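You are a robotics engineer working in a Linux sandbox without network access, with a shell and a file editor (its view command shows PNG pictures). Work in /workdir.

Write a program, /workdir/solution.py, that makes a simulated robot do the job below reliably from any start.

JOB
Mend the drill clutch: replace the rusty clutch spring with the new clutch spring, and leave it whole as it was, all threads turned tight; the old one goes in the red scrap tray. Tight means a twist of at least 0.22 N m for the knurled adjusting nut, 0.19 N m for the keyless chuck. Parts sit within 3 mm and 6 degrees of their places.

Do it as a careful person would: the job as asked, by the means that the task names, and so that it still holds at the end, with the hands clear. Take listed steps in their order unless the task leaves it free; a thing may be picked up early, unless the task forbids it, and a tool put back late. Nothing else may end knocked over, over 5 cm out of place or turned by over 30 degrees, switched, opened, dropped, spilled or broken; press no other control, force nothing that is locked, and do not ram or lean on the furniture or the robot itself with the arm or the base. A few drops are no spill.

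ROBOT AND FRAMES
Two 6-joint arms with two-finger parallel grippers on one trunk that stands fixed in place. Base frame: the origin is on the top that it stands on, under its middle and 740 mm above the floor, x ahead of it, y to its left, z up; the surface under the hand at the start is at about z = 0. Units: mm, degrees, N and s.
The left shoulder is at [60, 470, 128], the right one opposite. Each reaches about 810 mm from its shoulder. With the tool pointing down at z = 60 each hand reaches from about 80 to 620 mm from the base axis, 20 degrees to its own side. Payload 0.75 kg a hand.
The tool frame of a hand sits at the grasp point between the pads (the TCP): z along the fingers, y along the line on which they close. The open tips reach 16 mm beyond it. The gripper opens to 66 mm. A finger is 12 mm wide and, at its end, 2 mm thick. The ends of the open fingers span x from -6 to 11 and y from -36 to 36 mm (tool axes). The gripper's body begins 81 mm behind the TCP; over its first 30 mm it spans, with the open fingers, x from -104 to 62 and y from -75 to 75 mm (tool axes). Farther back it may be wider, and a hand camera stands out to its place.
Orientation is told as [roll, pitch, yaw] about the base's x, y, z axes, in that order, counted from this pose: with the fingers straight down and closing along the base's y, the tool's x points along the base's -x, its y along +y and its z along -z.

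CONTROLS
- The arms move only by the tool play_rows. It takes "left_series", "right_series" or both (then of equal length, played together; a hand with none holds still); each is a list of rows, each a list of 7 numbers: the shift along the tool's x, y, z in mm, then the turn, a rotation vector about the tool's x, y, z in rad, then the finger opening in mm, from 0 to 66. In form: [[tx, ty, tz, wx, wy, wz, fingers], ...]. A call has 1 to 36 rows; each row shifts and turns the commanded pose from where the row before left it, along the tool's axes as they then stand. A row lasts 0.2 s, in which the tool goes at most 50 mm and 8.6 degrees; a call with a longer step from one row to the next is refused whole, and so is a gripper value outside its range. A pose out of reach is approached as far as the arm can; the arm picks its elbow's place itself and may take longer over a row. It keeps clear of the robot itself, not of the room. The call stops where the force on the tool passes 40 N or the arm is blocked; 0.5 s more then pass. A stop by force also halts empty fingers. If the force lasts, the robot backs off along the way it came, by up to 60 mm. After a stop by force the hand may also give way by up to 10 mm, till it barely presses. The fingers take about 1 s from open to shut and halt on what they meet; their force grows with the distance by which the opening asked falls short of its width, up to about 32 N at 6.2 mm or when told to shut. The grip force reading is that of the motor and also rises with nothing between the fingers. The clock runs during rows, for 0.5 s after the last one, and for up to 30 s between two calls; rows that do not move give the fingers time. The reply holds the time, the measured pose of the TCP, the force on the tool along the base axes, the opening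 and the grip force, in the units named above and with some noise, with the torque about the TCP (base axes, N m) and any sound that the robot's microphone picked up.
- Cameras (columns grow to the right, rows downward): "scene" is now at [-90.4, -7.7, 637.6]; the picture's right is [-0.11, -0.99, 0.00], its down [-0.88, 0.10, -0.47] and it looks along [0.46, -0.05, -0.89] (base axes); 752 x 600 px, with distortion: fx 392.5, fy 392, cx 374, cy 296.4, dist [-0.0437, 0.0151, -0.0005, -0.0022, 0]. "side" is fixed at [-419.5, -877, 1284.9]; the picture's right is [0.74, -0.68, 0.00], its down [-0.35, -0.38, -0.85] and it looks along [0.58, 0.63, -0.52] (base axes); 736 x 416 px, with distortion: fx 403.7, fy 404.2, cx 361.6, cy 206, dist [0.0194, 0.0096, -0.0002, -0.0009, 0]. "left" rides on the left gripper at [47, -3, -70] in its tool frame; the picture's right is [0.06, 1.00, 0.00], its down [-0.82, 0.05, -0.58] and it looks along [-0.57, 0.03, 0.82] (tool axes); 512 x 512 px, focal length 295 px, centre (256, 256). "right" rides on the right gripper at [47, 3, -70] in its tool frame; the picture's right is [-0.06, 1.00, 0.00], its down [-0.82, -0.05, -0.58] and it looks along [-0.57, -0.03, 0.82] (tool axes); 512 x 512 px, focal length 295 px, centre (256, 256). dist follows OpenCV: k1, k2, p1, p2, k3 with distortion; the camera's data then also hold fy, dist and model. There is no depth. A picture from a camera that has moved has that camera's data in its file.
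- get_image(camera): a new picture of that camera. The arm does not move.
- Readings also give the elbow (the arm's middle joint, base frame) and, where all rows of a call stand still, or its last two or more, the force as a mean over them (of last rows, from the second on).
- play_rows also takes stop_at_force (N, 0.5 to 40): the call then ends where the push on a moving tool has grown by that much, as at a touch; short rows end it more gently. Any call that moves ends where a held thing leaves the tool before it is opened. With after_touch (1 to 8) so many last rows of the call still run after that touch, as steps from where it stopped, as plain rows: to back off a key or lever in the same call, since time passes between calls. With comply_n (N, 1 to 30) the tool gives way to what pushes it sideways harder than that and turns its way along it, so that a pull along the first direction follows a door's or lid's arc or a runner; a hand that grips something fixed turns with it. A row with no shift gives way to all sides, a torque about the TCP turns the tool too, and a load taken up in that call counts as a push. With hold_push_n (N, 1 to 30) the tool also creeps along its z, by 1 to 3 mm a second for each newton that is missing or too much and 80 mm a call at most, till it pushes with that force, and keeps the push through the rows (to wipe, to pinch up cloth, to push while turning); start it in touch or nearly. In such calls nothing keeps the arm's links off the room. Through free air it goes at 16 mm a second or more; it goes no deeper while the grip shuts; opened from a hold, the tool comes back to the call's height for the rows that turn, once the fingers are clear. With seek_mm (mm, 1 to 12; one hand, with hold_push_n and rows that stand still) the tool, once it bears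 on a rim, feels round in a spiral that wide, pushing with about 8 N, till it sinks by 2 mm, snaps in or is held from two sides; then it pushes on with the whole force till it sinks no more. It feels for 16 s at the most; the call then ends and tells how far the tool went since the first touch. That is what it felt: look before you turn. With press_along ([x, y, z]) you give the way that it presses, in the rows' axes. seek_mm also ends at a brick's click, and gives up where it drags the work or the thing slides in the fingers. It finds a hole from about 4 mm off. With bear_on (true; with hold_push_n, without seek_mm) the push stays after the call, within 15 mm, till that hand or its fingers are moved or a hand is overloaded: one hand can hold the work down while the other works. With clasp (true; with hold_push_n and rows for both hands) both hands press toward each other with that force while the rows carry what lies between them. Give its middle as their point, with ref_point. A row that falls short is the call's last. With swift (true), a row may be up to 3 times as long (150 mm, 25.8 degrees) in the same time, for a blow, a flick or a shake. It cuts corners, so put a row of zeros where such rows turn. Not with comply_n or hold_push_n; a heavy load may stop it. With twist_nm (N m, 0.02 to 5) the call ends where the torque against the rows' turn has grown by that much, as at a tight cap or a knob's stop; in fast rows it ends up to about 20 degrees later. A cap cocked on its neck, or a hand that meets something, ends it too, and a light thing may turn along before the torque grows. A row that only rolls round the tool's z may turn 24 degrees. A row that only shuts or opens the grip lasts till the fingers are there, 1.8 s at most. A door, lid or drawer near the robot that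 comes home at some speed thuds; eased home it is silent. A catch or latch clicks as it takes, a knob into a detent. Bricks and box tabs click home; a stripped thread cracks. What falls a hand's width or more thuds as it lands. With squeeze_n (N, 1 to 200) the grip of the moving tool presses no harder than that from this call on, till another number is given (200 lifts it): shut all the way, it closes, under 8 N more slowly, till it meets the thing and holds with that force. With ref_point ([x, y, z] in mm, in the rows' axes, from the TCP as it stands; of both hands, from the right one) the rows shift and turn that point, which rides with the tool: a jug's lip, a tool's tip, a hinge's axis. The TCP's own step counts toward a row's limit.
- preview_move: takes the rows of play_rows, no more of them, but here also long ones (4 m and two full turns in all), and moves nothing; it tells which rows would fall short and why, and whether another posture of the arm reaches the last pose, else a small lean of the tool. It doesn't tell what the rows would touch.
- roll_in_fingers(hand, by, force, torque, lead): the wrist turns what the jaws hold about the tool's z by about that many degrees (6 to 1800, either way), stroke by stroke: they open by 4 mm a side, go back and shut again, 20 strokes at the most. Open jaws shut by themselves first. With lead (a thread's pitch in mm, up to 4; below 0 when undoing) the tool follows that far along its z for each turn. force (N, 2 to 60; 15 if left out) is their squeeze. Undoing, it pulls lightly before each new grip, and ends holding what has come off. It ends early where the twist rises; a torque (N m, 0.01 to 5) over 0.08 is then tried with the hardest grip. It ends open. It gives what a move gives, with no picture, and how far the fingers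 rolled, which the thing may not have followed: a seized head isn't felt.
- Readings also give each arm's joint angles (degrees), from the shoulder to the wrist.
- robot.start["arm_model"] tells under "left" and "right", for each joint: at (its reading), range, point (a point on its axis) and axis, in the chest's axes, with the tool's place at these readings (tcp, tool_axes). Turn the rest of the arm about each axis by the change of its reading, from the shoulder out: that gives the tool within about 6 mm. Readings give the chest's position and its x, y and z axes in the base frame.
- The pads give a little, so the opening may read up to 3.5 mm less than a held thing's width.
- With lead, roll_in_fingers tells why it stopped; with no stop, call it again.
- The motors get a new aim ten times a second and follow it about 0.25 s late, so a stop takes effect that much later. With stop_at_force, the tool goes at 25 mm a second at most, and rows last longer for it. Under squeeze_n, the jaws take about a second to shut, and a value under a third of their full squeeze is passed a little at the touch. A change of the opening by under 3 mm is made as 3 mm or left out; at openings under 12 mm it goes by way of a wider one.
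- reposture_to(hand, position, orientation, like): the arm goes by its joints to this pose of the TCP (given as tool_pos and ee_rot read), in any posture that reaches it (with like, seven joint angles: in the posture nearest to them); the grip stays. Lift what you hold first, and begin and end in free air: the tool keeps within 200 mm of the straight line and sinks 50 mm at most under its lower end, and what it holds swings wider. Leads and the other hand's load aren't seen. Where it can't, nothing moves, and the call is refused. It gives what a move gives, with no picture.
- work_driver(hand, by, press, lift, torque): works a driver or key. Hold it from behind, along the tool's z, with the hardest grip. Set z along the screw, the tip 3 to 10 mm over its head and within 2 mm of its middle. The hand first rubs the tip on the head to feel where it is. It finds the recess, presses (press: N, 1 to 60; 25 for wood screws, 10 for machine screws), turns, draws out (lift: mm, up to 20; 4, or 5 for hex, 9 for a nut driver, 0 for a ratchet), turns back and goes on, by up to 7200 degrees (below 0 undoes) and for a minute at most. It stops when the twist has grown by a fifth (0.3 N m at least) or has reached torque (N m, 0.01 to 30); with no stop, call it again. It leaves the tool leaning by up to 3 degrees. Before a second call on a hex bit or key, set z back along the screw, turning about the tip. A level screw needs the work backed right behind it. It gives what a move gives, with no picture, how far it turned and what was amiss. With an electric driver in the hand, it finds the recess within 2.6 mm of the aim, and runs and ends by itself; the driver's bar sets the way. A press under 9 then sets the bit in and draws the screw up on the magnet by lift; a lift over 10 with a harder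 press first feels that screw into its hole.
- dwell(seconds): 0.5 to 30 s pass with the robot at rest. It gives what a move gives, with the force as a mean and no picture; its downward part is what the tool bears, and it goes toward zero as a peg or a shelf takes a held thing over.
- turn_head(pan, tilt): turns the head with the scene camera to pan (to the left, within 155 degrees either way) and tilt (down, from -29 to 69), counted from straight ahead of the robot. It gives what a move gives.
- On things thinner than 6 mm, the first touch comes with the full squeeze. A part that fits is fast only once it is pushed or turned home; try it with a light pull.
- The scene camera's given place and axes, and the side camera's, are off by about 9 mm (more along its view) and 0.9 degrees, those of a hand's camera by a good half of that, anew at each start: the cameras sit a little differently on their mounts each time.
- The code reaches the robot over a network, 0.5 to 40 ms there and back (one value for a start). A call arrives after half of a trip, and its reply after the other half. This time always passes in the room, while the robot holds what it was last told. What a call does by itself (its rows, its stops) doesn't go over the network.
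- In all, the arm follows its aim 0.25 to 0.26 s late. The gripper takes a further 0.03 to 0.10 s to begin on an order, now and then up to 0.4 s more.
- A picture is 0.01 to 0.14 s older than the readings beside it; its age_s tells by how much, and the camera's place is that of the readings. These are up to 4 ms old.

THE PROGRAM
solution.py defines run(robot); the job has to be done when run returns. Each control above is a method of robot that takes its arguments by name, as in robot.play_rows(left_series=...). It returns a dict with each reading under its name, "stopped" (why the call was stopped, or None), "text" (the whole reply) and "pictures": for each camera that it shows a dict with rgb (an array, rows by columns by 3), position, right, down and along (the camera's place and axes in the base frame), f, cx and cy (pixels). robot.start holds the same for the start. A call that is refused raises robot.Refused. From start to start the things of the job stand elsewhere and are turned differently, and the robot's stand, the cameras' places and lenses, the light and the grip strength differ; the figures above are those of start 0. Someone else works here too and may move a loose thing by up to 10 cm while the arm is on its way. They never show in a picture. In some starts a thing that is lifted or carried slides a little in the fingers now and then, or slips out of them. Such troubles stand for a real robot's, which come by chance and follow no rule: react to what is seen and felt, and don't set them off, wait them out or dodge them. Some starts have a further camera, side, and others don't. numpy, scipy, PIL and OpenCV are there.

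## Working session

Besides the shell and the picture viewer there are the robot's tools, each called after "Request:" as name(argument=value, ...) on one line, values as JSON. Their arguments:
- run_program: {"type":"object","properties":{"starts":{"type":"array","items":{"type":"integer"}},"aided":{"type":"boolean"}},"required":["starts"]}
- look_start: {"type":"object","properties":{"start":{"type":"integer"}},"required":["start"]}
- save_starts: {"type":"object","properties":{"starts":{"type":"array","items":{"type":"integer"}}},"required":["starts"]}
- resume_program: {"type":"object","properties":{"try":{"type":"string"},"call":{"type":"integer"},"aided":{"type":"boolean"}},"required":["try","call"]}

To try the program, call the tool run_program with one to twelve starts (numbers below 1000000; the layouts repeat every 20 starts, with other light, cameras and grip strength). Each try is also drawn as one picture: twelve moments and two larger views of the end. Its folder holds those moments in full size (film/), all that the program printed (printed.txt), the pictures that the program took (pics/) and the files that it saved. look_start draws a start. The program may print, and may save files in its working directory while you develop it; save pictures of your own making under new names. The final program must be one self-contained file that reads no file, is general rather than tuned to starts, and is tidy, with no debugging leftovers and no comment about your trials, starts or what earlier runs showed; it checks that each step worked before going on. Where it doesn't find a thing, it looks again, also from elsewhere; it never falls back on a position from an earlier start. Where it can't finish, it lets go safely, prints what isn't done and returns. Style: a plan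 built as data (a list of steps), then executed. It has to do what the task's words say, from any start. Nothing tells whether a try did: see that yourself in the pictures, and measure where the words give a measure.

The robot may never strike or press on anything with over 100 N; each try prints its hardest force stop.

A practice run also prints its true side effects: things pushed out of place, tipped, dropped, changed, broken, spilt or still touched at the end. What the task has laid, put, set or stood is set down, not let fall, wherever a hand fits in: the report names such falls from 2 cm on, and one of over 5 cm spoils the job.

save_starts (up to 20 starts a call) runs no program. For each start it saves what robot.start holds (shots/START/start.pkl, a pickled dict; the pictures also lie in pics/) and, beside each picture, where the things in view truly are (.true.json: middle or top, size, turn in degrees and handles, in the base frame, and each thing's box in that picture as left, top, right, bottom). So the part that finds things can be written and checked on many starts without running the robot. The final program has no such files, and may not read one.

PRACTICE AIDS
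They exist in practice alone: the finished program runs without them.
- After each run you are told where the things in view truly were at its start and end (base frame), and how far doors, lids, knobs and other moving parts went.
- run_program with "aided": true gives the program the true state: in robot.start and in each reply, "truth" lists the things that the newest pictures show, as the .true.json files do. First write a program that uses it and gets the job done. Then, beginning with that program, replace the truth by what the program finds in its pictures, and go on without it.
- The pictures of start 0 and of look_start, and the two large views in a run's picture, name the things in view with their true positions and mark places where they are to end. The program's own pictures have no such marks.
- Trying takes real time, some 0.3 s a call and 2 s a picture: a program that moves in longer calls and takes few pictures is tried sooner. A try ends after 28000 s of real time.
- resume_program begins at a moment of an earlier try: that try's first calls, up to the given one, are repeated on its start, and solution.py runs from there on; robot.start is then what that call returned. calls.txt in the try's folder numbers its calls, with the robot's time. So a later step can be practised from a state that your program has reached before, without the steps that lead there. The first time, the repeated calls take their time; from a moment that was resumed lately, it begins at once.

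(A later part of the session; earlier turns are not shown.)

```bash
cd /workdir && cat src/f_job.py
```

```text
# ---------------------------------------------------------------- handling

STROKE_END = 160.0
TURNING_PAD = 1.0
WRIST_FRICTION = 0.13  # N m that a twist reading may owe to the wrist itself
CLEAR_OF_SPINDLE = SPINDLE_TOP + 8
ROLLS = range(-165, 166, 15)
LEANS = range(-40, 51, 10)  # as far as the hand can lean next to the bench
SKEWS = 0, -14, 14, -28, 28  # for getting a part that lies on its side out of a narrow place
ASKEW = 10.0  # the tilt from which a part has to be gripped on its level diameter


def grips(arm, part):
    return -4.5 < arm.width - 2 * part.radius < 2 + arm.skew / 2


def close_on(cell, arm, part):
    place = cell.places[part]
    arm.skew = abs(wrap(heading(place) - heading(arm.tool))) * (fall(place) > ASKEW)
    arm.fingers(0, squeeze_n=part.squeeze)
    if not grips(arm, part):
        if arm.width < 2 * part.radius:
            cell.lose(part)
        raise Mishap(f'the fingers missed the {part.name}')


def take_hold(cell, arm, part):
    """Note that the part between the shut fingers now goes with the hand."""
    spin = heading(cell.places[part]) - heading(arm.tool)
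    place = about(cell.middle(part), turn('z', -spin)) @ cell.places.pop(part)
    arm.part, arm.hold, arm.spin = part, inverse(arm.tool) @ place, spin * (fall(place) < ASKEW)
    arm.hold = shift(arm.hold[0, 3], 0, arm.hold[2, 3]) @ turn('y', arm.slant) @ pose(FINGERS_DOWN)


def let_go(cell, arm, foot, tipped=0.0):
    """Open the fingers, and note how the part is left."""
    part = arm.part
    cell.places[part] = (shift(*foot) @ turn('z', heading(arm.tool)) @ part.resting(tipped)
                         @ turn('z', arm.spin))
    arm.part = None
    arm.fingers(part.opening)


def see_hold(arm):
    """See how the part sits in the fingers, since it may have slid; returns the picture."""
    part = arm.part
    if not grips(arm, part):
        raise Mishap(f'the {part.name} slipped out')
    picture = arm.look()
    guess, quality, found = inverse(arm.mount) @ arm.hold, 0.0, None
    for drop, slack in part.slides:
        fit = fit_part(picture, part, guess @ shift(z=-drop), slack)
        note('hold?', round(fit[0], 2)) #DEV
        if found is None or fit[0] > quality + 0.04:
            quality, found = fit
    change = step_between(arm.hold, arm.mount @ found) #DEV
    note('hold', part.name, round(quality, 2), (arm.mount @ found)[:3, 3], 'change', change[:3], np.degrees(change[4]), lambda: show(picture, part, found)) #DEV
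    arm.hold_seen = quality >= GOOD_MATCH
    if arm.hold_seen:
        arm.hold = arm.mount @ found
        arm.hold[1, 3] = 0
    return picture


def check_hold(arm):
    picture = see_hold(arm)
    if not arm.hold_seen:
        raise Mishap(f'the {arm.part.name} is not seen upright in the fingers')
    return picture


def hangs_low(arm):
    """Whether the held part has slid so far that the fingers have little of it left."""
    tips = (FINGERTIPS[2] - arm.hold[2, 3]) / arm.hold[2, 2]
    return arm.part.height - tips < 0.55 * (arm.part.height - arm.part.tips)


# On the spindle

def see_on_spindle(cell, arm, part):
    """Check a part on the spindle; tells whether it is at its noted height, else corrects that."""
    foot = cell.position(part)[2]
    slack = max(8, part.entered - part.seat + 3)
    quality, seen = cell.match(arm.look(), part, 2, slack)
    if quality < GOOD_MATCH:
        cell.lose(part)
        raise Mishap(f'the {part.name} is not seen on the spindle')
    height = max(seen[2], part.seat)
    if abs(height - foot) > part.vagueness:
        cell.move_record(part, cell.axis(height))
    return abs(height - foot) <= part.vagueness


def reach_down(cell, arm, part, lean=0.0, pad=3.0):
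    """Put the open fingers around a part on the spindle."""
    def at(z):
        return arm.hand_pose(cell.axis(z), 0, lean, pad)

    arm.fingers(part.opening)
    if apart(apply(arm.tool, FINGERTIPS), cell.axis(0)) > 8:
        cell.travel(arm, at(cell.top + 14))
        arm.look()
        arm.settle(at(cell.top + 14), 1.5, 5)
    arm.move(at(cell.position(part)[2] + part.spindle_tips), pace=12)
    see_on_spindle(cell, arm, part)
    arm.settle(at(cell.position(part)[2] + part.spindle_tips))


def take_off(cell, part, destination):
    """Grip a part that is not screwed on, and draw it up the spindle till it is clear."""
    arm, lean = cell.carrier(cell.axis(CLEAR_OF_SPINDLE + part.tips), *destination)
    cell.use(arm)
    reach_down(cell, arm, part, lean)
    close_on(cell, arm, part)
    foot = cell.position(part)
    take_hold(cell, arm, part)
    if part.pitch:
        arm.roll_to(arm.goal[5] + 30)
    roll = heading(arm.tool) - arm.azimuth(foot)
    for height in [foot[2] + 12] * bool(part.pitch) + [CLEAR_OF_SPINDLE + 4]:
        arm.move(arm.carry_pose(arm.upright(cell.axis(height), roll)), pace=6)
        if apply(arm.tool, arm.point)[2] < (foot[2] + height) / 2 - 1:
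            arm.relax()
            let_go(cell, arm, foot)
            raise Mishap(f'the {part.name} does not come off')
    check_hold(arm)
    if hangs_low(arm):
        lay_on_spindle(cell, arm, roll)
        raise Mishap(f'the {part.name} slid in the fingers')
    return arm


def turn_over(cell, arm):
    """Put aside a part that slides past its thread since a fall, noting that it is on its head."""
    part = arm.part
    if part in cell.tumbled and not part.telltales:
        put_aside(cell, arm)
        cell.places[part] = cell.places[part] @ part.turned_over


def lay_on_spindle(cell, arm, roll):
    """Lower the held part from above the spindle till it rests, let go, and see that it stays."""
    def at(z):
        return arm.carry_pose(arm.upright(cell.axis(z), roll))

    part = arm.part
    for _ in range(2):
        arm.settle(at(CLEAR_OF_SPINDLE), height=3)
        check_hold(arm)
        arm.settle(at(CLEAR_OF_SPINDLE), height=3)
        arm.move(at(part.entered + 6), pace=6)
        arm.settle(at(part.entered + 6), height=3, tries=2)
        for push, depth in (2, 2), (5, 5 if part in cell.tumbled else 2):
            arm.move(at(part.entered - depth), pace=4, push=push)
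            above = apply(arm.tool, arm.point)[2] - part.entered
            if above < 2.5 and not part.pitch:
                break
        if above < 2.5 and (above > -4 or not part.pitch):
            break
        arm.move(at(CLEAR_OF_SPINDLE + 4), pace=6)
    else:
        if above < 0:
            turn_over(cell, arm)
        raise Mishap(f'the {part.name} did not find its place on the spindle')
    arm.relax()
    let_go(cell, arm, cell.axis(part.entered))
    if not see_on_spindle(cell, arm, part):
        raise Mishap(f'the {part.name} does not lie in its place on the spindle')
    if not part.pitch:
        rise = part.entered + part.tips + 2 - apply(arm.tool, FINGERTIPS)[2]
        arm.move(shift(z=max(rise, 0)) @ arm.tool)
        close_on(cell, arm, part)
        arm.fingers(part.opening)


def regrip(cell, arm, part, angle):
    """Turn the open hand back around a part on the spindle, and grip it again."""
    arm.fingers(part.opening)
    tips = cell.axis(cell.position(part)[2] + part.spindle_tips)
    arm.get_in_step()
    arm.goal = arm.joints_for(arm.hand_pose(tips, arm.joints[5] + arm.model[5], pad=0))
    if arm.roll_to(angle):
        raise Mishap(f'the open hand met something at the {part.name}')
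    arm.settle(arm.hand_pose(tips, angle + arm.model[5], pad=TURNING_PAD), 1.5, 3, 2)
    close_on(cell, arm, part)


def turn_part(cell, arm, part, degrees, **options):
    """Turn a gripped part off (above 0) or on, following its thread; returns why it stopped."""
    begin, foot = arm.joints[5], cell.position(part)[2]

    def foot_after(angle):
        return np.clip(foot + part.pitch * angle / 360, part.seat, part.entered)

    stop = arm.roll_to(arm.goal[5] + degrees, foot_after(degrees) - foot, **options)
    cell.move_record(part, cell.axis(foot_after(arm.joints[5] - begin)))
    if not grips(arm, part):
        raise Mishap(f'the fingers slid off the {part.name}')
    return stop


def tighten(cell, arm, part, degrees):
    """Turn on in small steps, by about so much; tells whether the twist got well above tight."""
    firm = 0
    while degrees > 0 or (arm.twist > 0.2 and degrees > -60):
        if arm.goal[5] < -STROKE_END:
            regrip(cell, arm, part, 0)
        step = 5 if arm.twist < 0.2 else 1.5
        turn_part(cell, arm, part, -step, push=2)
        degrees -= step
        firm += arm.twist > part.tight + WRIST_FRICTION
        if firm >= 6 or arm.twist > part.tight + 2 * WRIST_FRICTION:
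            return True
    return False


def run_down(cell, arm, part):
    """Screw a part on, in long strokes till it is near its seat; tells whether it got tight."""
    for _ in range(20):
        regrip(cell, arm, part, STROKE_END)
        free = 360 * (cell.position(part)[2] - part.seat) / part.pitch - 25
        stop = turn_part(cell, arm, part, -np.clip(free, 0, 2 * STROKE_END), push=2, twist_nm=0.45)
        if free < 2 * STROKE_END:
            return tighten(cell, arm, part, 480)
        if stop and tighten(cell, arm, part, 30):
            return True
    return False


# On the bench

def tipping(place):
    """How far a part is tipped about its level y axis, either way."""
    return np.degrees(np.arctan2(np.cross(place[:3, 1], UP) @ place[:3, 2], place[2, 2]))


def carrying_leans(arm, destination):
    """The leans of a grip with which an arm can take a part to where it is to go."""
    least = max(map(arm.lean_for, destination), default=0)
    return least, min(max(least, 32), LEANS[-1])


def can_carry(arm, destination):
    least, most = carrying_leans(arm, destination)
    return arm.hold_seen and least - 6 < arm.slant < most + 6


def ways_to_lift(arm, part, place, destination):
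    """Grips on a part that stands; those that serve for carrying it on are cheaper."""
    tips = apply(place, part.tips * UP)
    least, most = carrying_leans(arm, destination)
    return [Way(0.05 * abs(roll) + 0.4 * abs(lean) + 25 * (not least <= lean <= most)
                + 0.01 * apart(tips, arm.foot), arm, arm.hand_pose(tips, roll, lean), place)
            for roll, lean in product(ROLLS, {min(least, most), *range(-24, 41, 8)})]


def ways_to_right(arm, part, place):
    """Grips across a part that is tipped over, the cheaper the more upright they can get it."""
    middle = apply(place, part.middle)
    ground = at_height(middle, apply(place, part.body.vertices)[:, 2].min())
    toward = bearing(place[:3, 2]) - arm.azimuth(middle)
    stances = [(wrap(toward), fall(place)), (wrap(toward + 180), -fall(place))]
    if fall(place) > 180 - ASKEW:
        stances = product(ROLLS, [180])
    heights = {max(middle[2] - 8, ground[2] + 2): 0, middle[2] + 1: 15}
    skews = [skew for skew in SKEWS if not skew or (
        abs(fall(place) - 90) < 30 and 2 * part.radius + abs(skew) / 2 + 4 < part.opening)]
    return [Way(cost + 0.05 * abs(roll) + 0.02 * apart(middle, arm.foot) + 0.1 * abs(lean)
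                + 4 * np.abs(wrap(lean + tipped - np.array(LEANS))).min().round(-1)
                + 15 * abs(skew), arm, arm.hand_pose(at_height(middle, z), roll + skew, lean),
                arm.upright(ground, roll) @ part.resting(tipped))
            for (roll, tipped), lean, skew, (z, cost)
            in product(stances, LEANS, skews, heights.items())]


def hover(cell, part, destination):
    """Choose how to grip a loose part, and bring the open hand over it till the view agrees."""
    for last in False, False, False, True:
        place = cell.places[part]
        way = cell.roomiest(part, [way for arm in cell.arms for way in (
            ways_to_lift(arm, part, place, destination) if fall(place) < ASKEW
            else ways_to_right(arm, part, place))])
        cell.use(way.arm)
        way.arm.fingers(WIDE_OPEN)
        top = apply(place, part.body.vertices)[:, 2].max()
        cell.travel(way.arm, shift(z=top + 25 - apply(way.tool, FINGERTIPS)[2]) @ way.tool)
        _, cell.places[part] = cell.spot_part(way.arm.look(), part, cell.middle(part), 24)
        moved = cell.middle(part) - apply(place, part.middle)
        if (last or place[:3, 2] @ cell.places[part][:3, 2] > 0.985) and apart(moved, 0) < 15:
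            cell.places[part] = shift(*moved) @ way.place
            return way
    raise Mishap(f'it is not clear how the {part.name} lies')


def close_in(cell, arm, part, grip):
    """Come down around a loose part, checking its place all the way, and lift it a little."""
    def around(z):
        return shift(z=z) @ cell.places[part] @ grip

    def has_moved(level, vertical):
        quality, seen = cell.match(arm.look(), part, level, vertical)
        if quality < GOOD_MATCH:
            raise Mishap(f'the {part.name} is no longer where it was')
        moved = apart(seen, cell.position(part)) > 2.5
        cell.move_record(part, seen)
        return moved

    top = apply(cell.places[part], part.body.vertices)[:, 2].max()
    depth = top - apply(around(0), FINGERTIPS)[2]
    arm.fingers(part.opening)
    for _ in range(3):
        arm.settle(around(depth + 10), 1.5, 5)
        if not has_moved(10, 0):
            break
    arm.move(around(2), pace=10)
    has_moved(6, 2)
    arm.settle(around(0), 1.0)
    close_on(cell, arm, part)
    take_hold(cell, arm, part)
    arm.move(shift(z=25) @ arm.tool, pace=10)
    check_hold(arm)


def pick_up(cell, part, destination):
    """Pick a loose part up; one that has fallen over or lies badly is first stood near by."""
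    for _ in range(6):
        cell.find(part, cell.carrier(cell.middle(part), *destination)[0])
        way = hover(cell, part, destination)
        arm, place = way.arm, cell.places[part]
        close_in(cell, arm, part, inverse(way.place) @ way.tool)
        if fall(place) < 1 and hangs_low(arm):
            cell.failed.append(way)
            set_down(cell, arm, shift(*place[:3, 3]) @ turn('z', heading(arm.tool)))
        elif fall(place) < 1 and can_carry(arm, destination):
            return arm
        else:
            put_aside(cell, arm)
    raise Mishap(f'the {part.name} was not got into a good grip')


def set_down(cell, arm, place):
    """Lower the held part till it rests at a pose, let go and come up."""
    part, target = arm.part, arm.carry_pose(place)
    overhang = apply(place, part.body.vertices)[:, 2].min() - arm.underside(target)
    target = shift(z=max(overhang - 1, 0)) @ target
    arm.move(shift(z=8) @ target, pace=12)
    for push in 2, 5:
        arm.move(shift(z=-1) @ target, pace=4, push=push)
        if arm.miss(target)[2] < 2:
            break
    if not grips(arm, part) or arm.miss(target)[2] > 8:
        raise Mishap(f'the {part.name} did not come down to its place')
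    arm.relax()
    middle = apply(arm.tool @ arm.hold, part.middle)
    let_go(cell, arm, at_height(middle, cell.floor(middle)), tipping(place))
    arm.move(shift(z=part.height + 20) @ arm.tool, pace=15)
    if fall(place) < 1:
        quality, seen = cell.match(arm.look(), part, 8, 0)
        if quality < GOOD_MATCH:
            raise Mishap(f'the {part.name} does not stand where it was put')
        cell.move_record(part, seen)


def put_aside(cell, arm):
    """Set the held part down on a free place of the bench, as upright as the hand can get it."""
    part, ways = arm.part, []
    tilts = sorted(wrap(arm.slant - np.array(LEANS)), key=abs)[:3]
    if LEANS[0] < arm.slant < LEANS[-1]:
        tilts[0] = 0
    if arm.skew > ASKEW:
        tilts = [np.copysign(90, arm.slant)]
    for (cost, spot), roll, tipped in product(cell.free_spots(arm), range(-90, 91, 30), tilts):
        place = arm.upright(spot, roll) @ part.resting(tipped)
        awkwardness = 0.05 * abs(roll) + 4 * abs(tipped)
        ways.append(Way(cost + awkwardness, arm, arm.carry_pose(place), place))
    way = cell.roomiest(part, ways)
    spot = at_height(apply(way.place, part.middle), 0)
    cell.travel(arm, shift(z=45) @ way.tool)
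    if see_hold(arm).share('not green', spot + circle(part.radius + 12, 0)) > 0.45:
        cell.bare[apart(BENCH, spot) < 50] = False
        raise Mishap(f'the place for the {part.name} is no longer free')
    set_down(cell, arm, way.place)


def fetch(cell, part, *destination):
    """The arm that holds a part fit for its destination, after taking it from wherever it is."""
    arm = cell.holder(part)
    if arm and not can_carry(arm, destination):
        put_aside(cell, arm)
    take = take_off if cell.on_spindle(part) else pick_up
    return cell.holder(part) or take(cell, part, destination)


# ---------------------------------------------------------------- the steps

def survey(cell):
    """Find the drill and the trays, and note where the parts are to be expected."""
    for arm in cell.arms:
        for other in cell.arms:
            if other is not arm:
                cell.rest(other)
        cell.explore(arm)
    able = [arm for arm in cell.arms if arm.calibrated]
    if not able or any(tray not in cell.places for tray in TRAYS):
        raise Mishap('the drill and both trays were not found')
    cell.worker = min(able, key=lambda arm: apart(arm.foot, cell.axis(0)))
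    for part in OLD_SPRING, NUT, COLLAR, CHUCK:
        cell.places[part] = cell.drill @ shift(z=part.seat)
    cell.places[NEW_SPRING] = shift(*at_height(cell.position(SPARES_TRAY), TRAY_FLOOR))


def unscrew(cell, part):
    """Undo a threaded part, and lift it off."""
    arm = cell.worker
    if cell.on_spindle(part):
        cell.use(arm)
        reach_down(cell, arm, part, pad=TURNING_PAD)
        turns = (part.entered - cell.position(part)[2]) / part.pitch
        for _ in range(max(1, int(turns * 180 / STROKE_END + 1))):
            regrip(cell, arm, part, -STROKE_END)
            if turn_part(cell, arm, part, 2 * STROKE_END):
                raise Mishap(f'the {part.name} does not turn')
        arm.fingers(part.opening)
        arm.roll_to(0)
    fetch(cell, part)


def park(cell, part):
    """Stand a part on a free place of the bench."""
    put_aside(cell, fetch(cell, part))


def scrap(cell, part):
    """Lay a part in the middle of the scrap tray."""
    def middle():
        return at_height(cell.position(SCRAP_TRAY), TRAY_FLOOR)

    arm = fetch(cell, part, cell.position(SCRAP_TRAY))
    if not any(cell.spot_tray(picture, SCRAP_TRAY, LOOSE_THING_RANGE * (1 + count // 2))
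               for count, picture in enumerate(cell.views(arm, cell.position(SCRAP_TRAY)))):
        raise Failure('the scrap tray was not found')
    places = {roll: arm.upright(middle(), roll) for roll in ROLLS}
    way = cell.roomiest(part, [Way(0.05 * abs(roll), arm, arm.carry_pose(place), place)
                               for roll, place in places.items()])
    for height in 70, 35:
        cell.travel(arm, arm.carry_pose(pose(way.place[:3, :3], middle() + height * UP)))
        score, place = fit_tray(check_hold(arm), SCRAP_TRAY, cell.places[SCRAP_TRAY])
        note('tray close', score, place[:2, 3], wrap(heading(place))) #DEV
        if score < 0.65 or apart(place[:3, 3], cell.position(SCRAP_TRAY)) > 15:
            raise Mishap('the scrap tray is no longer where it was')
        cell.places[SCRAP_TRAY] = place
    set_down(cell, arm, pose(way.place[:3, :3], middle()))


def put_on(cell, part):
    """Lower a part onto the spindle, and leave it lying loose there."""
    arm = fetch(cell, part, cell.axis(CLEAR_OF_SPINDLE + part.tips))
    above = cell.axis(CLEAR_OF_SPINDLE)
    roll = wrap(heading(cell.drill) - arm.spin - arm.azimuth(above))
    if part is not COLLAR or not arm.can_take(arm.carry_pose(arm.upright(above, roll))):
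        roll = 0
    cell.travel(arm, arm.carry_pose(arm.upright(above + 6 * UP, roll)))
    check_hold(arm)
    lay_on_spindle(cell, arm, roll)


def screw_on(cell, part):
    """Run a threaded part down to its seat, and tighten it."""
    if not cell.on_spindle(part):
        put_on(cell, part)
    arm = cell.worker
    cell.use(arm)
    reach_down(cell, arm, part, pad=TURNING_PAD)
    tight = run_down(cell, arm, part)
    arm.fingers(part.opening)
    arm.roll_to(0)
    if not tight:
        put_on(cell, part)
        raise Mishap(f'the {part.name} had not caught its thread')
    cell.move_record(part, cell.axis(part.seat))
    if not see_on_spindle(cell, arm, part):
        raise Mishap(f'the {part.name} is tight but not on its seat')


def snap_on(cell, part):
    """Press a part that lies loose on its seat till it snaps home."""
    if not cell.on_spindle(part):
        put_on(cell, part)
    arm = cell.worker
    cell.use(arm)
    reach_down(cell, arm, part)
    cell.heard = ''
    close_on(cell, arm, part)
    gripped = arm.tool
    for push in range(12, 40, 4):
        arm.move(gripped, push=push)
        if 'snap' in cell.heard:
            break
    arm.relax()
    arm.fingers(part.opening)
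    if 'snap' not in cell.heard:
        raise Mishap(f'the {part.name} did not snap home')
    cell.move_record(part, cell.axis(part.seat))


def withdraw(cell):
    """Put down whatever is still held, and take both hands away."""
    for arm in cell.arms:
        if arm.part is not None:
            put_aside(cell, arm)
    for arm in cell.arms:
        cell.rest(arm)


PLAN = [
    ('find the drill and the trays', survey),
    ('unscrew the chuck', unscrew, CHUCK),
    ('set the chuck aside', park, CHUCK),
    ('pull the collar off and set it aside', park, COLLAR),
    ('unscrew the adjusting nut', unscrew, NUT),
    ('set the nut aside', park, NUT),
    ('put the rusty spring in the scrap tray', scrap, OLD_SPRING),
    ('put the new spring on', put_on, NEW_SPRING),
    ('put the nut on', put_on, NUT),
    ('screw the nut tight', screw_on, NUT),
    ('put the collar on', put_on, COLLAR),
    ('press the collar home', snap_on, COLLAR),
    ('put the chuck on', put_on, CHUCK),
    ('screw the chuck tight', screw_on, CHUCK),
    ('clear the hands', withdraw),
]
ATTEMPTS = 9


def recover(cell):
    """After a mishap, free the hands, and see whether a part that slipped out is on the spindle."""
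    for arm in cell.arms:
        part, foot = arm.part, apply(arm.tool, arm.point)
        if part is not None and not grips(arm, part):
            let_go(cell, arm, cell.axis(part.entered))
            cell.tumbled.add(part)
            if apart(foot, cell.axis(0)) > 15 or cell.match(arm.look(), part, 3, 8)[0] < GOOD_MATCH:
                cell.move_record(part, at_height(foot, 0))
        if arm.part is None:
            arm.fingers(WIDE_OPEN)


def perform(cell, step, *arguments):
    cell.failed = []
    for _ in range(ATTEMPTS):
        cell.chosen = []
        try:
            return step(cell, *arguments)
        except Mishap as mishap:
            print(f'Setback: {mishap}.')
            note('MISHAP', mishap) #DEV
            cell.failed += cell.chosen[-1:]
            recover(cell)
    raise Failure('it went wrong again and again')


def run(robot):
    cell = Cell(robot)
    for index, (title, *step) in enumerate(PLAN):
        note('=====', title) #DEV
        try:
            perform(cell, *step)
        except Failure as failure:
            print(f'Could not {title}: {failure}.')
            print('Not done: ' + '; '.join(entry[0] for entry in PLAN[index:-1]) + '.')
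            try:
                recover(cell)
                perform(cell, withdraw)
            except Failure as second:
                print(f'Could not clear the hands: {second}.')
            return
    print('The new spring is in, the drill is whole and tight, and the old spring is scrapped.')
```

```bash
cd /workdir && cat src/a_geom.py src/b_models.py
```

```text
"""Replace the clutch spring of a drill that stands clamped with its chuck upward.

The drill's plate and clamps are the landmark: every hand picture that shows them refines a
model of that arm and its camera. Lengths are in mm, joint angles in degrees, and poses are
4 x 4 matrices in the base frame.
"""
from dataclasses import dataclass
from functools import cached_property
from itertools import product

import cv2
import numpy as np
from scipy.spatial import ConvexHull, cKDTree
from scipy.spatial.transform import Rotation


class Failure(Exception):
    """A step cannot be finished."""


class Mishap(Failure):
    """A step went wrong in a way that a new attempt may mend."""


# ---------------------------------------------------------------- geometry

UP = np.array([0.0, 0.0, 1.0])
FINGERS_DOWN = np.diag([-1.0, 1.0, -1.0])


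def pose(rot=np.eye(3), pos=(0, 0, 0)):
    out = np.eye(4)
    out[:3, :3], out[:3, 3] = rot, pos
    return out


def shift(x=0.0, y=0.0, z=0.0):
    return pose(pos=(x, y, z))


def turn(axes, degrees):
    return pose(Rotation.from_euler(axes, degrees, degrees=True).as_matrix())


def about(point, rotation):
    return shift(*point) @ rotation @ shift(*-point)


def from_axes(axes, pos):
    return pose(Rotation.from_matrix(np.transpose(axes)).as_matrix(), pos)


def inverse(frame):
    return pose(frame[:3, :3].T, -frame[:3, :3].T @ frame[:3, 3])


def apply(frame, points):
    return np.asarray(points, float) @ frame[:3, :3].T + frame[:3, 3]


def motion(step):
    """The pose for a shift followed by a rotation vector."""
    return pose(Rotation.from_rotvec(step[3:]).as_matrix(), step[:3])


def step_between(first, second):
    change = inverse(first) @ second
    return np.r_[change[:3, 3], Rotation.from_matrix(change[:3, :3]).as_rotvec()]


def adjoint(frame):
    rot = frame[:3, :3]
    return np.block([[rot, np.cross(frame[:3, 3], rot.T).T], [np.zeros((3, 3)), rot]])


def bearing(vector):
    return np.degrees(np.arctan2(vector[1], vector[0]))


def heading(frame):
    """The direction of a frame about the vertical, taken from its y axis."""
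    return bearing(frame[:3, 1]) - 90


def fall(frame):
    """How far a part is tipped over, from 0 when upright to 180 when on its head."""
    return np.degrees(np.arccos(np.clip(frame[2, 2], -1, 1)))


def merit(pair):
    return pair[0]


def wrap(degrees):
    return (degrees + 180) % 360 - 180


def apart(first, second):
    """The horizontal distance between points."""
    return np.linalg.norm((first - second)[..., :2], axis=-1)


def at_height(point, z):
    return np.r_[point[:2], z]


def ramp(value, zero, one):
    return np.clip((value - zero) / (one - zero), 0, 1)


def grid(*ranges):
    return np.array(list(product(*ranges)), float)


def circle(radius, z, count=36):
    angle = np.arange(count) * 2 * np.pi / count
    return np.c_[radius * np.cos(angle), radius * np.sin(angle), np.full(count, z)]


def lathe(*profile):
    return np.vstack([circle(radius, z) for radius, z in profile])


def block(xs, ys, zs, corner=0.0):
    """The vertices of a box with rounded upright edges and a chamfered top."""
    angles = np.radians(np.add.outer([0, 90, 180, 270], [0, 30, 60, 90])).ravel()
    rays = np.c_[np.cos(angles), np.sin(angles)]
    (x0, x1), (y0, y1) = np.add(xs, [corner, -corner]), np.add(ys, [corner, -corner])
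    centres = np.repeat([[x1, y1], [x0, y1], [x0, y0], [x1, y0]], 4, axis=0)
    levels = (zs[0], corner), (zs[1] - 1, corner), (zs[1], corner - 1)
    return np.vstack([np.c_[centres + radius * rays, np.full(16, z)] for z, radius in levels])


class Solid:
    """A convex body, with the colours on both sides of its outline if that is to be traced."""

    def __init__(self, vertices, colours=None):
        self.vertices, self.colours = np.asarray(vertices, float), colours
        self.faces = np.unique(ConvexHull(self.vertices).equations.round(4), axis=0)

    def hides(self, eye, points, grow=1.0):
        gap = self.faces[:, :3] @ eye + self.faces[:, 3] - grow
        rate = (points - eye) @ self.faces[:, :3].T
        crossing = -gap / np.where(np.abs(rate) < 1e-9, 1e-9, rate)
        enters = np.where(rate < 0, crossing, 0).max(1)
        leaves = np.where(rate < 0, np.inf, crossing).min(1)
        return (enters < leaves) & (enters < 0.985)

    def distance(self, points):
        """The least that points may lie away from the body."""
        points = np.insert(np.float32(points), 3, 1, axis=-1)
        return (points @ np.float32(self.faces.T)).max(-1)

    def outline(self, eye, spacing):
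        """Points and tangents on the silhouette, the given angle apart as seen from the eye."""
        rays = self.vertices - eye
        rays /= np.linalg.norm(rays, axis=1)[:, None]
        ahead = rays.mean(0) / np.linalg.norm(rays.mean(0))
        across = np.cross(ahead, np.eye(3)[np.abs(ahead).argmin()])
        flat = np.c_[rays @ across, rays @ np.cross(ahead, across)]
        flat /= np.maximum(rays @ ahead, 0.02)[:, None]
        first = cv2.convexHull((1000 * flat).astype(np.float32), returnPoints=False).ravel()
        second = np.roll(first, -1)
        lengths = np.linalg.norm(rays[first] - rays[second], axis=1)
        starts = np.r_[0, np.cumsum(lengths)]
        along = np.arange(spacing / 2, starts[-1], spacing)
        side = np.searchsorted(starts, along) - 1
        tangents = self.vertices[second[side]] - self.vertices[first[side]]
        share = (along - starts[side]) / lengths[side]
        return self.vertices[first[side]] + tangents * share[:, None], tangents


# ---------------------------------------------------------------- what the things look like

# The drill's own frame has its origin on the bench under the spindle, and x along the handle.
PLATE = Solid(block((-57.3, 193.5), (-70.3, 70.3), (0, 9.8), 4.9), ('grey', 'green'))
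DRILL = [
    PLATE,
    Solid(block((-21.6, 21.6), (37.5, 50.9), (9.8, 91.7), 1.5), ('blue', 'not blue')),
    Solid(block((-21.6, 21.6), (-50.9, -37.5), (9.8, 91.7), 1.5), ('blue', 'not blue')),
    Solid(lathe((26, 15), (31, 60), (31.5, 110), (26, 134))),
    Solid(lathe((21, 134), (7, 183))),
    Solid(block((20, 146), (-19, 19), (40, 92), 3)),
    Solid(block((30, 58), (-8, 8), (90, 112), 3)),
    Solid(block((141, 176), (-34, 34), (10, 122), 8)),
]
CLUTCH = Solid(lathe((26.5, 134), (26.5, 173), (21, 219), (12, 232), (5, 237)))
PLATE_TOP, SPINDLE_TOP = 9.8, 183.0
EDGE_BIAS = {'grey': 0.7, 'blue': 0.6, 'plain': 0.0}

# Marks are groups of points and the colour that a picture should show there.
DRILL_MARKS = [
    ('red', grid([158], [-18, 18], [75, 105])),
    ('red', grid([-12, 12], [0], [95, 112])),
    ('blue', grid([-10, 10], [-44, 44], [60, 84])),
    ('grey', grid([-44, 45, 90, 135, 180], [-58, 58], [10])),
    ('green', np.r_[grid([-45, 20, 90, 180], [-88, 88], [0]), grid([-75, 212], [-50, 50], [0])]),
    ('plain', grid([0], [0], [155, 175, 200, 222])),
]


@dataclass(eq=False)
class Tray:
    name: str
    colour: str
    size: tuple

    def __post_init__(self):
        x, y, z = np.divide(self.size, [2, 2, 1])
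        level = (z + TRAY_FLOOR) / 2
        self.body = Solid(block((-x, x), (-y, y), (0, z), 2))
        walls = [((-x, x), (s * y, s * (y - 3))) for s in (1, -1)]
        walls += [((s * x, s * (x - 3)), (-y, y)) for s in (1, -1)]
        self.solids = [Solid(grid(xs, ys, (0, z))) for xs, ys in walls]
        self.marks = [
            (self.colour, grid([10 - x, 0, x - 10], [10 - y, 0, y - 10], [level])),
            ('not ' + self.colour, np.r_[grid([-x - 15, x + 15], [10 - y, 0, y - 10], [level]),
                                         grid([10 - x, 0, x - 10], [-y - 15, y + 15], [level])]),
            ('green', grid([-x - 18, x + 18], [-y - 18, y + 18], [0])),
        ]


TRAY_FLOOR = 4.0
SCRAP_TRAY = Tray('scrap tray', 'red', (110, 130, 25))
SPARES_TRAY = Tray('spares tray', 'blue', (90, 110, 12))
TRAYS = SCRAP_TRAY, SPARES_TRAY

# Points on the plane of the bench, out to beyond the reach of the arms.
BENCH = grid(np.arange(-200, 801, 10), np.arange(-960, 961, 10), [0])

# The foot of the robot's camera mast, and the mast with the space under it, in the base frame.
MAST = [Solid(lathe((50, 0), (50, 35), (34, 110)) - [10, 0, 0]),
        Solid(np.r_[lathe((24, 0), (24, 120)) - [10, 0, 0],
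                    lathe((24, 0), (24, 580)) - [170, 0, 0]])]

WIDE_OPEN = 66.0

# One finger's silhouette in the tool frame, with y counted from its pad.
FINGER = np.array([[-19.75, 5.1, -35], [-1.14, -0.09, 16], [9.16, 0.11, 16], [14.6, 16, -15]])
FINGER_BODY = Solid([*FINGER[1:3], [-33, 8.7, -70], [23, 41, -64], [-36, 70, -70], [23, 70, -70]])


def hand_points(closed, opened):
    """Points on the hand and on the way of its fingers, with the room that each of them needs."""
    def both(*spans):
        return np.r_[spans, np.negative(spans)] / 2

    ways = both(closed + 2, (closed + opened) / 2, opened + 3)
    return np.r_[grid([-4, 1, 6, 11], ways, [16, 8], [3]),
                 grid([-10, 1, 12], both(opened + 20), [0], [4]),
                 grid([-20, 0, 20], both(opened + 10, opened + 52), [-35], [6]),
                 grid([-32, -4, 24], np.linspace(-75, 75, 7), [-72, -105], [10]),
                 grid([-104, -80, -55], [-25, 0, 25], [-82, -130], [10]),
                 grid([40, 62], [-14, 14], [-62, -90], [10]),
                 grid([-40, 0, 40], [-40, 0, 40], [-130, -170, -210], [10])]


SLIDES = (0, (4, 0.6, 4, 4)), (0, (8, 0.6, 14, 16)), (22, (6, 0.6, 10, 12))


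@dataclass(eq=False)
class Part:
    """A round part, described upright with its foot at the origin."""
    name: str
    colour: str
    profile: tuple          # (radius, z) of its outside
    rims: tuple             # (radius, z) of the circles that show as edges
    face: tuple             # radius and z of a band on its top
    seat: float             # z of its foot when the drill is whole
    entered: float          # z of its foot when it lies loose on the spindle
    tips: float             # z of the fingertips on it when it is gripped on the bench
    overreach: float = 0    # how much deeper they go on the spindle
    squeeze: float = 40
    vagueness: float = 3    # how far off its height may look in a picture
    likeness: float = 1.3   # the merit from which a thing on the bench is taken for it
    slides: tuple = SLIDES  # how it may shift in a grip: a drop, and the slack around that
    pitch: float = 0
    tight: float = 0
    telltales: tuple = ()   # colour, radius, z and weight of the bands that tell its ends apart

    def __post_init__(self):
        self.body = Solid(lathe(*self.profile))
        self.solids = [self.body]
        self.radius, self.height = np.max(self.profile, axis=0)
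        self.middle = self.height / 2 * UP
        self.spindle_tips = self.tips - self.overreach
        self.turned_over = about(self.middle, turn('y', 180))
        self.opening = min(WIDE_OPEN, 2 * self.radius + 20)
        around = self.radius + 4 + self.height / 6
        self.marks = [(self.colour, circle(*self.face, 16)),
                      ('not ' + self.colour, circle(around, self.height / 2, 16)),
                      ('not ' + self.colour, circle(around + 6, self.height / 2, 16))]

    def resting(self, fall, direction=0.0):
        """Its pose on a floor with its middle over the origin, tipped over toward a direction."""
        tipped = turn('yz', [fall, direction]) @ shift(*-self.middle)
        return shift(z=-apply(tipped, self.body.vertices)[:, 2].min()) @ tipped


CHUCK = Part('chuck', 'dark', ((20, 0), (20.8, 17), (20.8, 44), (11, 58), (5, 63)),
             ((20, 0), (19, 45.5), (11, 58)), (17, 20),
             seat=174, entered=179, tips=14, pitch=1.27, tight=0.19,
             telltales=(('light', 16, 51.5, 0.2),))
COLLAR = Part('collar', 'dark', ((26.5, 0), (26.5, 35), (26, 39)),
              ((26.3, 0), (26, 39), (9, 39)), (17, 39), seat=134, entered=135, tips=6,
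              telltales=(('light', 27, 6.5, 0.8), ('black', 17, 0, 0.2), ('black', 17, 39, -0.2)))
NUT = Part('adjusting nut', 'brass', ((19.8, 0), (19.8, 12)),
           ((19.6, 0), (19.6, 12), (11.5, 12)), (15.5, 12),
           seat=156, entered=168, tips=1.5, overreach=7, vagueness=4, slides=SLIDES[:2],
           pitch=2, tight=0.22)
OLD_SPRING, NEW_SPRING = (
    Part(name, colour, ((16, 0), (16, 15)), ((15.6, 1), (15.5, 14.3), (13, 14.3)), (14.3, 14),
         seat=140, entered=140, tips=3, squeeze=15, vagueness=6, likeness=1.1,
         slides=((0, (1, 0.6, 1, 0)), (0, (1, 0.6, 12, 0))))
    for name, colour in (('rusty spring', 'rust'), ('new spring', 'plain')))
```

```bash
cd /workdir && cat src/c_vision.py
```

```text
# ---------------------------------------------------------------- pictures

GOOD_MATCH = 0.3


class Picture:
    """A picture with its colours balanced on the green mat and sorted into classes."""

    def __init__(self, data):
        rgb = np.asarray(data['rgb'], np.float32).copy()
        red, green, blue = rgb[::3, ::3].reshape(-1, 3).T
        mat = (green > 1.5 * red) & (green > 1.08 * blue) & (green > 45)
        if mat.sum() > 500:
            rgb *= np.float32([54, 110, 88]) / np.median(np.c_[red, green, blue][mat], axis=0)
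        red, green, blue = cv2.split(cv2.GaussianBlur(rgb, (0, 0), 0.7))
        cool, bluish = (green - red) / (green + red + 12), (blue - green) / (blue + green + 12)
        brightness = (red + green + blue) / 3
        plain = ramp(np.abs(cool), 0.2, 0.13) * ramp(np.abs(bluish), 0.16, 0.1)
        classes = {
            'green': ramp(cool, 0.13, 0.2) * ramp(bluish, 0.02, -0.03),
            'blue': ramp(bluish, 0.09, 0.16) * ramp(cool, 0.05, 0.12),
            'red': ramp(cool, -0.28, -0.38),
            'brass': ramp(bluish, -0.2, -0.3) * ramp(cool, -0.3, -0.22),
            'rust': ramp(np.abs(cool + 0.29), 0.17, 0.1) * ramp(bluish, -0.04, -0.08),
            'plain': plain,
            'grey': plain * ramp(brightness, 60, 80),
            'dark': plain * ramp(brightness, 125, 105),
            'light': ramp(brightness, 80, 130),
            'black': ramp(brightness, 32, 22),
        }
        classes['coloured'] = np.max([classes[name] for name in ('green', 'blue', 'red')], axis=0)
        self.classes = {**classes, **{'not ' + name: 1 - c for name, c in classes.items()}}
        self.data, self.rgb, self.cool = data, rgb, cool
        self.size = np.array(rgb.shape[1::-1])
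        self.focal = float(data['f'])
        self.centre = np.array([data['cx'], data['cy']]) - 0.5
        self.pose = from_axes([data['right'], data['down'], data['along']], data['position'])
        self.blockers = []  # solids in front of the scene, each with its pose in camera axes
        self.clear = np.ones(rgb.shape[:2], bool)

    def project(self, points):
        """Pixels of points that are given in the camera's axes."""
        flat = np.clip(points[..., :2] / np.maximum(points[..., 2:], 1e-3), -3, 3)
        return self.centre + self.focal * flat

    def within(self, pixels):
        return ((pixels > 3) & (pixels < self.size - 4)).all(-1)

    def sample(self, image, pixels):
        """Interpolate an image at a table of pixels."""
        return cv2.remap(image, pixels.astype(np.float32), None, cv2.INTER_LINEAR,
                         borderMode=cv2.BORDER_REPLICATE)

    def locate(self, points):
        """Whether points in the base frame are in view, and their rows and columns."""
        pixels = self.project(apply(inverse(self.pose), points))
        x, y = np.moveaxis(np.clip(pixels.round().astype(int), 0, self.size - 1), -1, 0)
        return self.within(pixels) & self.clear[y, x], y, x

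    def share(self, colour, points):
        """How far each group of points in the base frame shows a colour; unseen ones add doubt."""
        seen, y, x = self.locate(points)
        return np.average(np.where(seen, self.classes[colour][y, x], 0.3), axis=-1,
                          weights=np.where(seen, 1, 0.25))

    def mask(self, blockers):
        """Rule out the pixels that these solids cover."""
        pixels = grid(*(np.arange(2, length, 4) for length in self.size))
        far = 1000 * np.c_[(pixels - self.centre) / self.focal, np.ones(len(pixels))]
        coarse = self.unblocked(far, blockers).reshape(self.size[0] // 4, -1).T
        self.clear &= coarse.repeat(4, axis=0).repeat(4, axis=1)

    def unblocked(self, points, blockers=None):
        free = self.within(self.project(points))
        for solid, frame in blockers or self.blockers:
            back = np.linalg.inv(frame)
            free &= ~solid.hides(back[:3, 3], apply(back, points), 1.5)
        return free

    def normals(self, points, tangents):
        along = self.project(points + 1e-3 * tangents) - self.project(points)
        return along[:, ::-1] * [1, -1] / (np.linalg.norm(along, axis=1)[:, None] + 1e-12)

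    def trace(self, pixels, normals, colours, reach):
        """Find the border of two colours along each normal; tell where, and whether it is."""
        offsets = np.arange(-reach - 4, reach + 5)
        lines = pixels[:, None] + normals[:, None] * offsets[:, None]
        inner, outer = (self.sample(self.classes[colour], lines) for colour in colours)
        gate = ((inner[:, :-8] + inner[:, 1:-7] + inner[:, 2:-6])
                * (outer[:, 6:-2] + outer[:, 7:-1] + outer[:, 8:]) / 9)
        shades = self.sample(self.rgb, lines)
        jump = np.linalg.norm(shades[:, 5:-3] - shades[:, 3:-5], axis=2)
        jump /= jump.max(1, keepdims=True) + 1e-6
        scores = (gate > 0.6) * (gate + 0.5 * jump) * (1 - 0.3 * np.abs(offsets[4:-4]) / reach)
        found = pixels + normals * offsets[4:-4][scores.argmax(1)][:, None]
        image = 100 * self.cool if colours[0] == 'grey' else self.rgb
        for _ in range(2):
            lines = found[:, None] + normals[:, None] * np.arange(-3.5, 3.6, 0.5)[:, None]
            shades = np.atleast_3d(self.sample(image, lines))
            shades = shades - shades[:, :3].mean(1, keepdims=True)
            span = shades[:, -3:].mean(1, keepdims=True)
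            crossed = np.clip((shades * span).sum(2) / ((span * span).sum(2) + 1e-6), 0, 1)
            found = found + normals * 0.5 * (0.5 - crossed[:, 2:-2]).sum(1, keepdims=True)
        return found - normals * EDGE_BIAS[colours[0]], (scores.max(1) > 0) & self.within(found)

    @cached_property
    def edge_tensors(self):
        """The products of the gradients for each blur, from coarse to fine."""
        tensors = {}
        for blur in 2.4, 1.4, 0.9:
            smooth = cv2.GaussianBlur(np.sqrt(self.rgb), (0, 0), blur)
            dx, dy = (cv2.Sobel(smooth, -1, *order, scale=blur / 8) for order in ((1, 0), (0, 1)))
            tensors[blur] = np.dstack([(dx * dx).sum(2), (dx * dy).sum(2), (dy * dy).sum(2)])
        return tensors


def search(picture, marks, places, yaws=(0,)):
    """The score and pose of the best among these places and yaws for a thing's marks."""
    best = 0.0, None
    for yaw in yaws:
        scores = np.mean([picture.share(colour, places[:, None] + apply(turn('z', yaw), points))
                          for colour, points in marks], axis=0)
        if best[1] is None or scores.max() > best[0]:
            top = places[scores.argmax()]
            alike = (scores > scores.max() - 0.01) & (apart(places, top) < 20)
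            best = scores.max(), shift(*places[alike].mean(0)) @ turn('z', yaw)
    return best


def places_near(centre, reach, spacing):
    offsets = np.arange(-reach, reach + spacing / 2, spacing)
    return centre + grid(offsets, offsets, [0])


def fit_outline(picture, body, colour, place, reach, margin):
    """Slide a body till its outline best parts its colour from the rest; returns score and pose."""
    eye = apply(inverse(place), picture.pose[:3, 3])
    spacing = np.ptp(body.vertices[:, 0]) / 10 / np.linalg.norm(eye)
    points, runs = body.outline(eye, spacing)
    out = np.cross(runs, points - eye)
    side = np.sign((out * (points - body.vertices.mean(0))).sum(1))
    out *= (margin * side / np.linalg.norm(out, axis=1))[:, None]
    rot = place[:3, :3]
    marks = [(colour, (points - out) @ rot.T), ('not ' + colour, (points + out) @ rot.T)]
    score, found = search(picture, marks, places_near(place[:3, 3], reach, margin))
    return score, pose(rot, found[:3, 3])


def fit_tray(picture, tray, place):
    """Refine a tray's place and heading; returns score and pose."""
    for reach, margin, swings in (42, 6, range(0, 180, 10)), (6, 3, range(-6, 7, 2)):
        score, place = max((fit_outline(picture, tray.body, tray.colour, place @ turn('z', swing),
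                                        reach, margin) for swing in swings), key=merit)
    return score, place


def drill_curves(picture, camera):
    """The visible outlines of the plate and clamps for a camera in the drill's frame."""
    eye = camera[:3, 3]
    for solid in DRILL:
        if solid.colours:
            points, tangents = solid.outline(eye, 4 / picture.focal)
            seen = picture.unblocked(apply(inverse(camera), points))
            for other in *DRILL, CLUTCH:
                if other is not solid:
                    seen &= ~other.hides(eye, points)
            yield points[seen], tangents[seen], solid.colours


def finger_curves(opening):
    """The outlines of both fingers in the tool frame."""
    shares = np.linspace(0, 0.95, 30), np.linspace(0.2, 0.8, 5), np.linspace(0.08, 1, 22)
    for side in 1, -1:
        corners = (FINGER + [0, opening / 2, 0]) * [1, side, 1]
        for start, run, share in zip(corners, np.diff(corners, axis=0), shares):
            tangents = np.tile(run * side, (len(share), 1))
            yield start + run * share[:, None], tangents, ('plain', 'coloured')


@dataclass
class Fix:
    """A measured camera pose, its information matrix, and the edge points behind it."""
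    camera: np.ndarray
    information: np.ndarray
    support: int
    expected: int


def fit_camera(picture, curves, guess, reaches, spread=(15, 0.1)):
    """Move the camera from a guess till the curves for that camera lie on their edges."""
    prior = np.diag(np.repeat(spread, 3) ** -2.0)
    camera = guess
    for reach in reaches:
        matches, expected = [], 0
        for points, tangents, colours in curves(camera):
            if len(points):
                local = apply(inverse(camera), points)
                normals = picture.normals(local, tangents @ camera[:3, :3])
                found, good = picture.trace(picture.project(local), normals, colours, reach)
                matches.append(np.c_[points, found, normals][good])
                expected += len(points)
        if sum(map(len, matches)) < 12:
            return Fix(guess, np.zeros((6, 6)), 0, expected)
        points, found, normals = np.split(np.vstack(matches), [3, 5], axis=1)
        for sweep in range(5):
            local = apply(inverse(camera), points)
            miss = ((picture.project(local) - found) * normals).sum(1)
            slope = np.c_[normals, -(normals * local[:, :2]).sum(1) / local[:, 2]]
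            slope *= picture.focal / local[:, 2:]
            jacobian = -np.c_[slope, np.cross(local, slope)]
            weight = (1 + (miss / max(0.6, reach / (2 + sweep))) ** 2) ** -2 * 40 / (1 + reach ** 2)
            information = jacobian.T @ (jacobian * weight[:, None])
            pull = jacobian.T @ (weight * miss) + prior @ step_between(guess, camera)
            camera = camera @ motion(-np.linalg.solve(information + prior, pull))
    return Fix(camera, information, int((np.abs(miss) < 1).sum()), expected)


def fit_camera_widely(picture, curves, guess, swing):
    """Fit from several guesses, turned by up to swing (rad), and keep the best supported."""
    turns = (0, 0), (swing, 0), (-swing, 0), (0, swing), (0, -swing)
    return max((fit_camera(picture, curves, guess @ motion(np.r_[0, 0, 0, by, 0]),
                           (24, 16, 10, 6, 4, 3)) for by in turns), key=lambda fix: fix.support)


def fit_part(picture, part, guess, slack):
    """Match a part's rims and outline near a guess of its pose in the camera's axes.

    slack limits the search along the part's x, y and z, and in degrees about its y.
    Returns the mean edge strength (0 to 1) and the pose.
    """
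    slack = np.array(slack, float)
    pixel = np.linalg.norm(guess[:3, 3]) / picture.focal
    best, reach, quality = np.zeros(4), slack, 0.0
    for blur, tensor in picture.edge_tensors.items():
        placed = guess @ shift(*best[:3]) @ turn('y', best[3])
        eye = inverse(placed)[:3, 3]
        points = np.vstack([circle(radius, z, 48) for radius, z in part.rims])
        tangents = np.cross(UP, points)
        seen = ~part.body.hides(eye, points, -0.7)
        flanks, runs = part.body.outline(eye, 0.02)
        steep = np.abs(runs[:, 2]) > 5
        points, tangents = np.r_[points[seen], flanks[steep]], np.r_[tangents[seen], runs[steep]]
        seen = picture.unblocked(apply(placed, points))
        if seen.sum() < 20:
            return 0.0, guess
        points = points[seen]
        nx, ny = picture.normals(apply(placed, points), tangents[seen] @ placed[:3, :3].T).T
        across, along = np.c_[nx * nx, 2 * nx * ny, ny * ny], np.c_[ny * ny, -2 * nx * ny, nx * nx]
        spacing = blur ** 1.5 * pixel * np.array([0.8, 0.8, 1.2, 2.5])
        counts = np.minimum(np.ceil(reach / spacing), 20)
        steps = reach / np.maximum(counts, 1)
        trials = best + steps * grid(*(np.arange(-n, n + 1) for n in counts))
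        scores = []
        for batch in np.array_split(trials, len(trials) // 1000 + 1):
            rots = Rotation.from_rotvec(np.radians(batch[:, 3:]) * [0, 1, 0]).as_matrix()
            moved = points @ rots.transpose(0, 2, 1) + batch[:, None, :3]
            edges = picture.sample(tensor, picture.project(apply(guess, moved)))
            strong, weak = (np.sqrt(np.abs((edges * axis).sum(2))) for axis in (across, along))
            strength = np.maximum(strong - weak, 0)
            scores.append((strength / (strength + 0.4)).mean(1))
        scores = np.concatenate(scores)
        favoured = scores - 0.01 * ((trials / np.maximum(slack, 1)) ** 2).sum(1)
        best, quality = trials[favoured.argmax()], scores[favoured.argmax()]
        reach = np.minimum(slack, 1.3 * spacing)
    return quality, guess @ shift(*best[:3]) @ turn('y', best[3])


def fit_colours(picture, part, guesses, reach, margin):
    """Scores and poses for guesses of a loose part, each slid onto its colours, the best first."""
    fits = []
    for guess in guesses:
        score, place = fit_outline(picture, part.body, part.colour, guess, reach, margin)
        eye = apply(inverse(place), picture.pose[:3, 3])
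        for colour, radius, z, weight in part.telltales:
            band = circle(radius, z, 90)
            seen = ~part.body.hides(eye, band, -0.7)
            if seen.any():
                score += weight * seen.mean() * picture.share(colour, apply(place, band[seen]))
        fits.append((score, place))
    return sorted(fits, key=merit, reverse=True)


def fit_resting(picture, part, near):
    """Merits and poses of a part on a floor near a place: upright, lying and on its head."""
    for tipped in (0, 90, 180) if part.telltales else (0, 90):
        directions, swings = (range(0, 360, 15), range(-10, 11, 4)) if tipped == 90 else ([0], [0])
        guesses = [shift(*near) @ part.resting(tipped, direction) for direction in directions]
        _, place = fit_colours(picture, part, guesses, 15 + part.height / 2, 3)[0]
        guesses = [about(apply(place, part.middle), turn('z', swing)) @ place for swing in swings]
        score, place = fit_colours(picture, part, guesses, 3, 1.5)[0]
        yield score + fit_part(picture, part, inverse(picture.pose) @ place, (2, 2, 2, 0))[0], place


def fit_leaning(picture, part, level):
    """Merits and poses of a part that is propped up on something, starting from a level pose."""
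    middle = apply(level, part.middle)
    sight = picture.pose[:3, 3] - middle
    guesses = [shift(*sight * rise / sight[2]) @ about(middle, turn('xy', tilts)) @ level
               for rise, *tilts in grid((0, 7, 14), range(-45, 46, 15), range(-45, 46, 15))]
    for _, place in fit_colours(picture, part, guesses, 6, 2)[:4]:
        seen = inverse(picture.pose) @ place
        for slack in [(3, 3, 5, 12)] * 2 + [(1.5, 1.5, 3, 6)] * 2:
            quality, seen = fit_part(picture, part, seen @ turn('z', 90), slack)
        score, _ = fit_colours(picture, part, [picture.pose @ seen], 0, 1.5)[0]
        yield score + quality - 0.1, picture.pose @ seen
```

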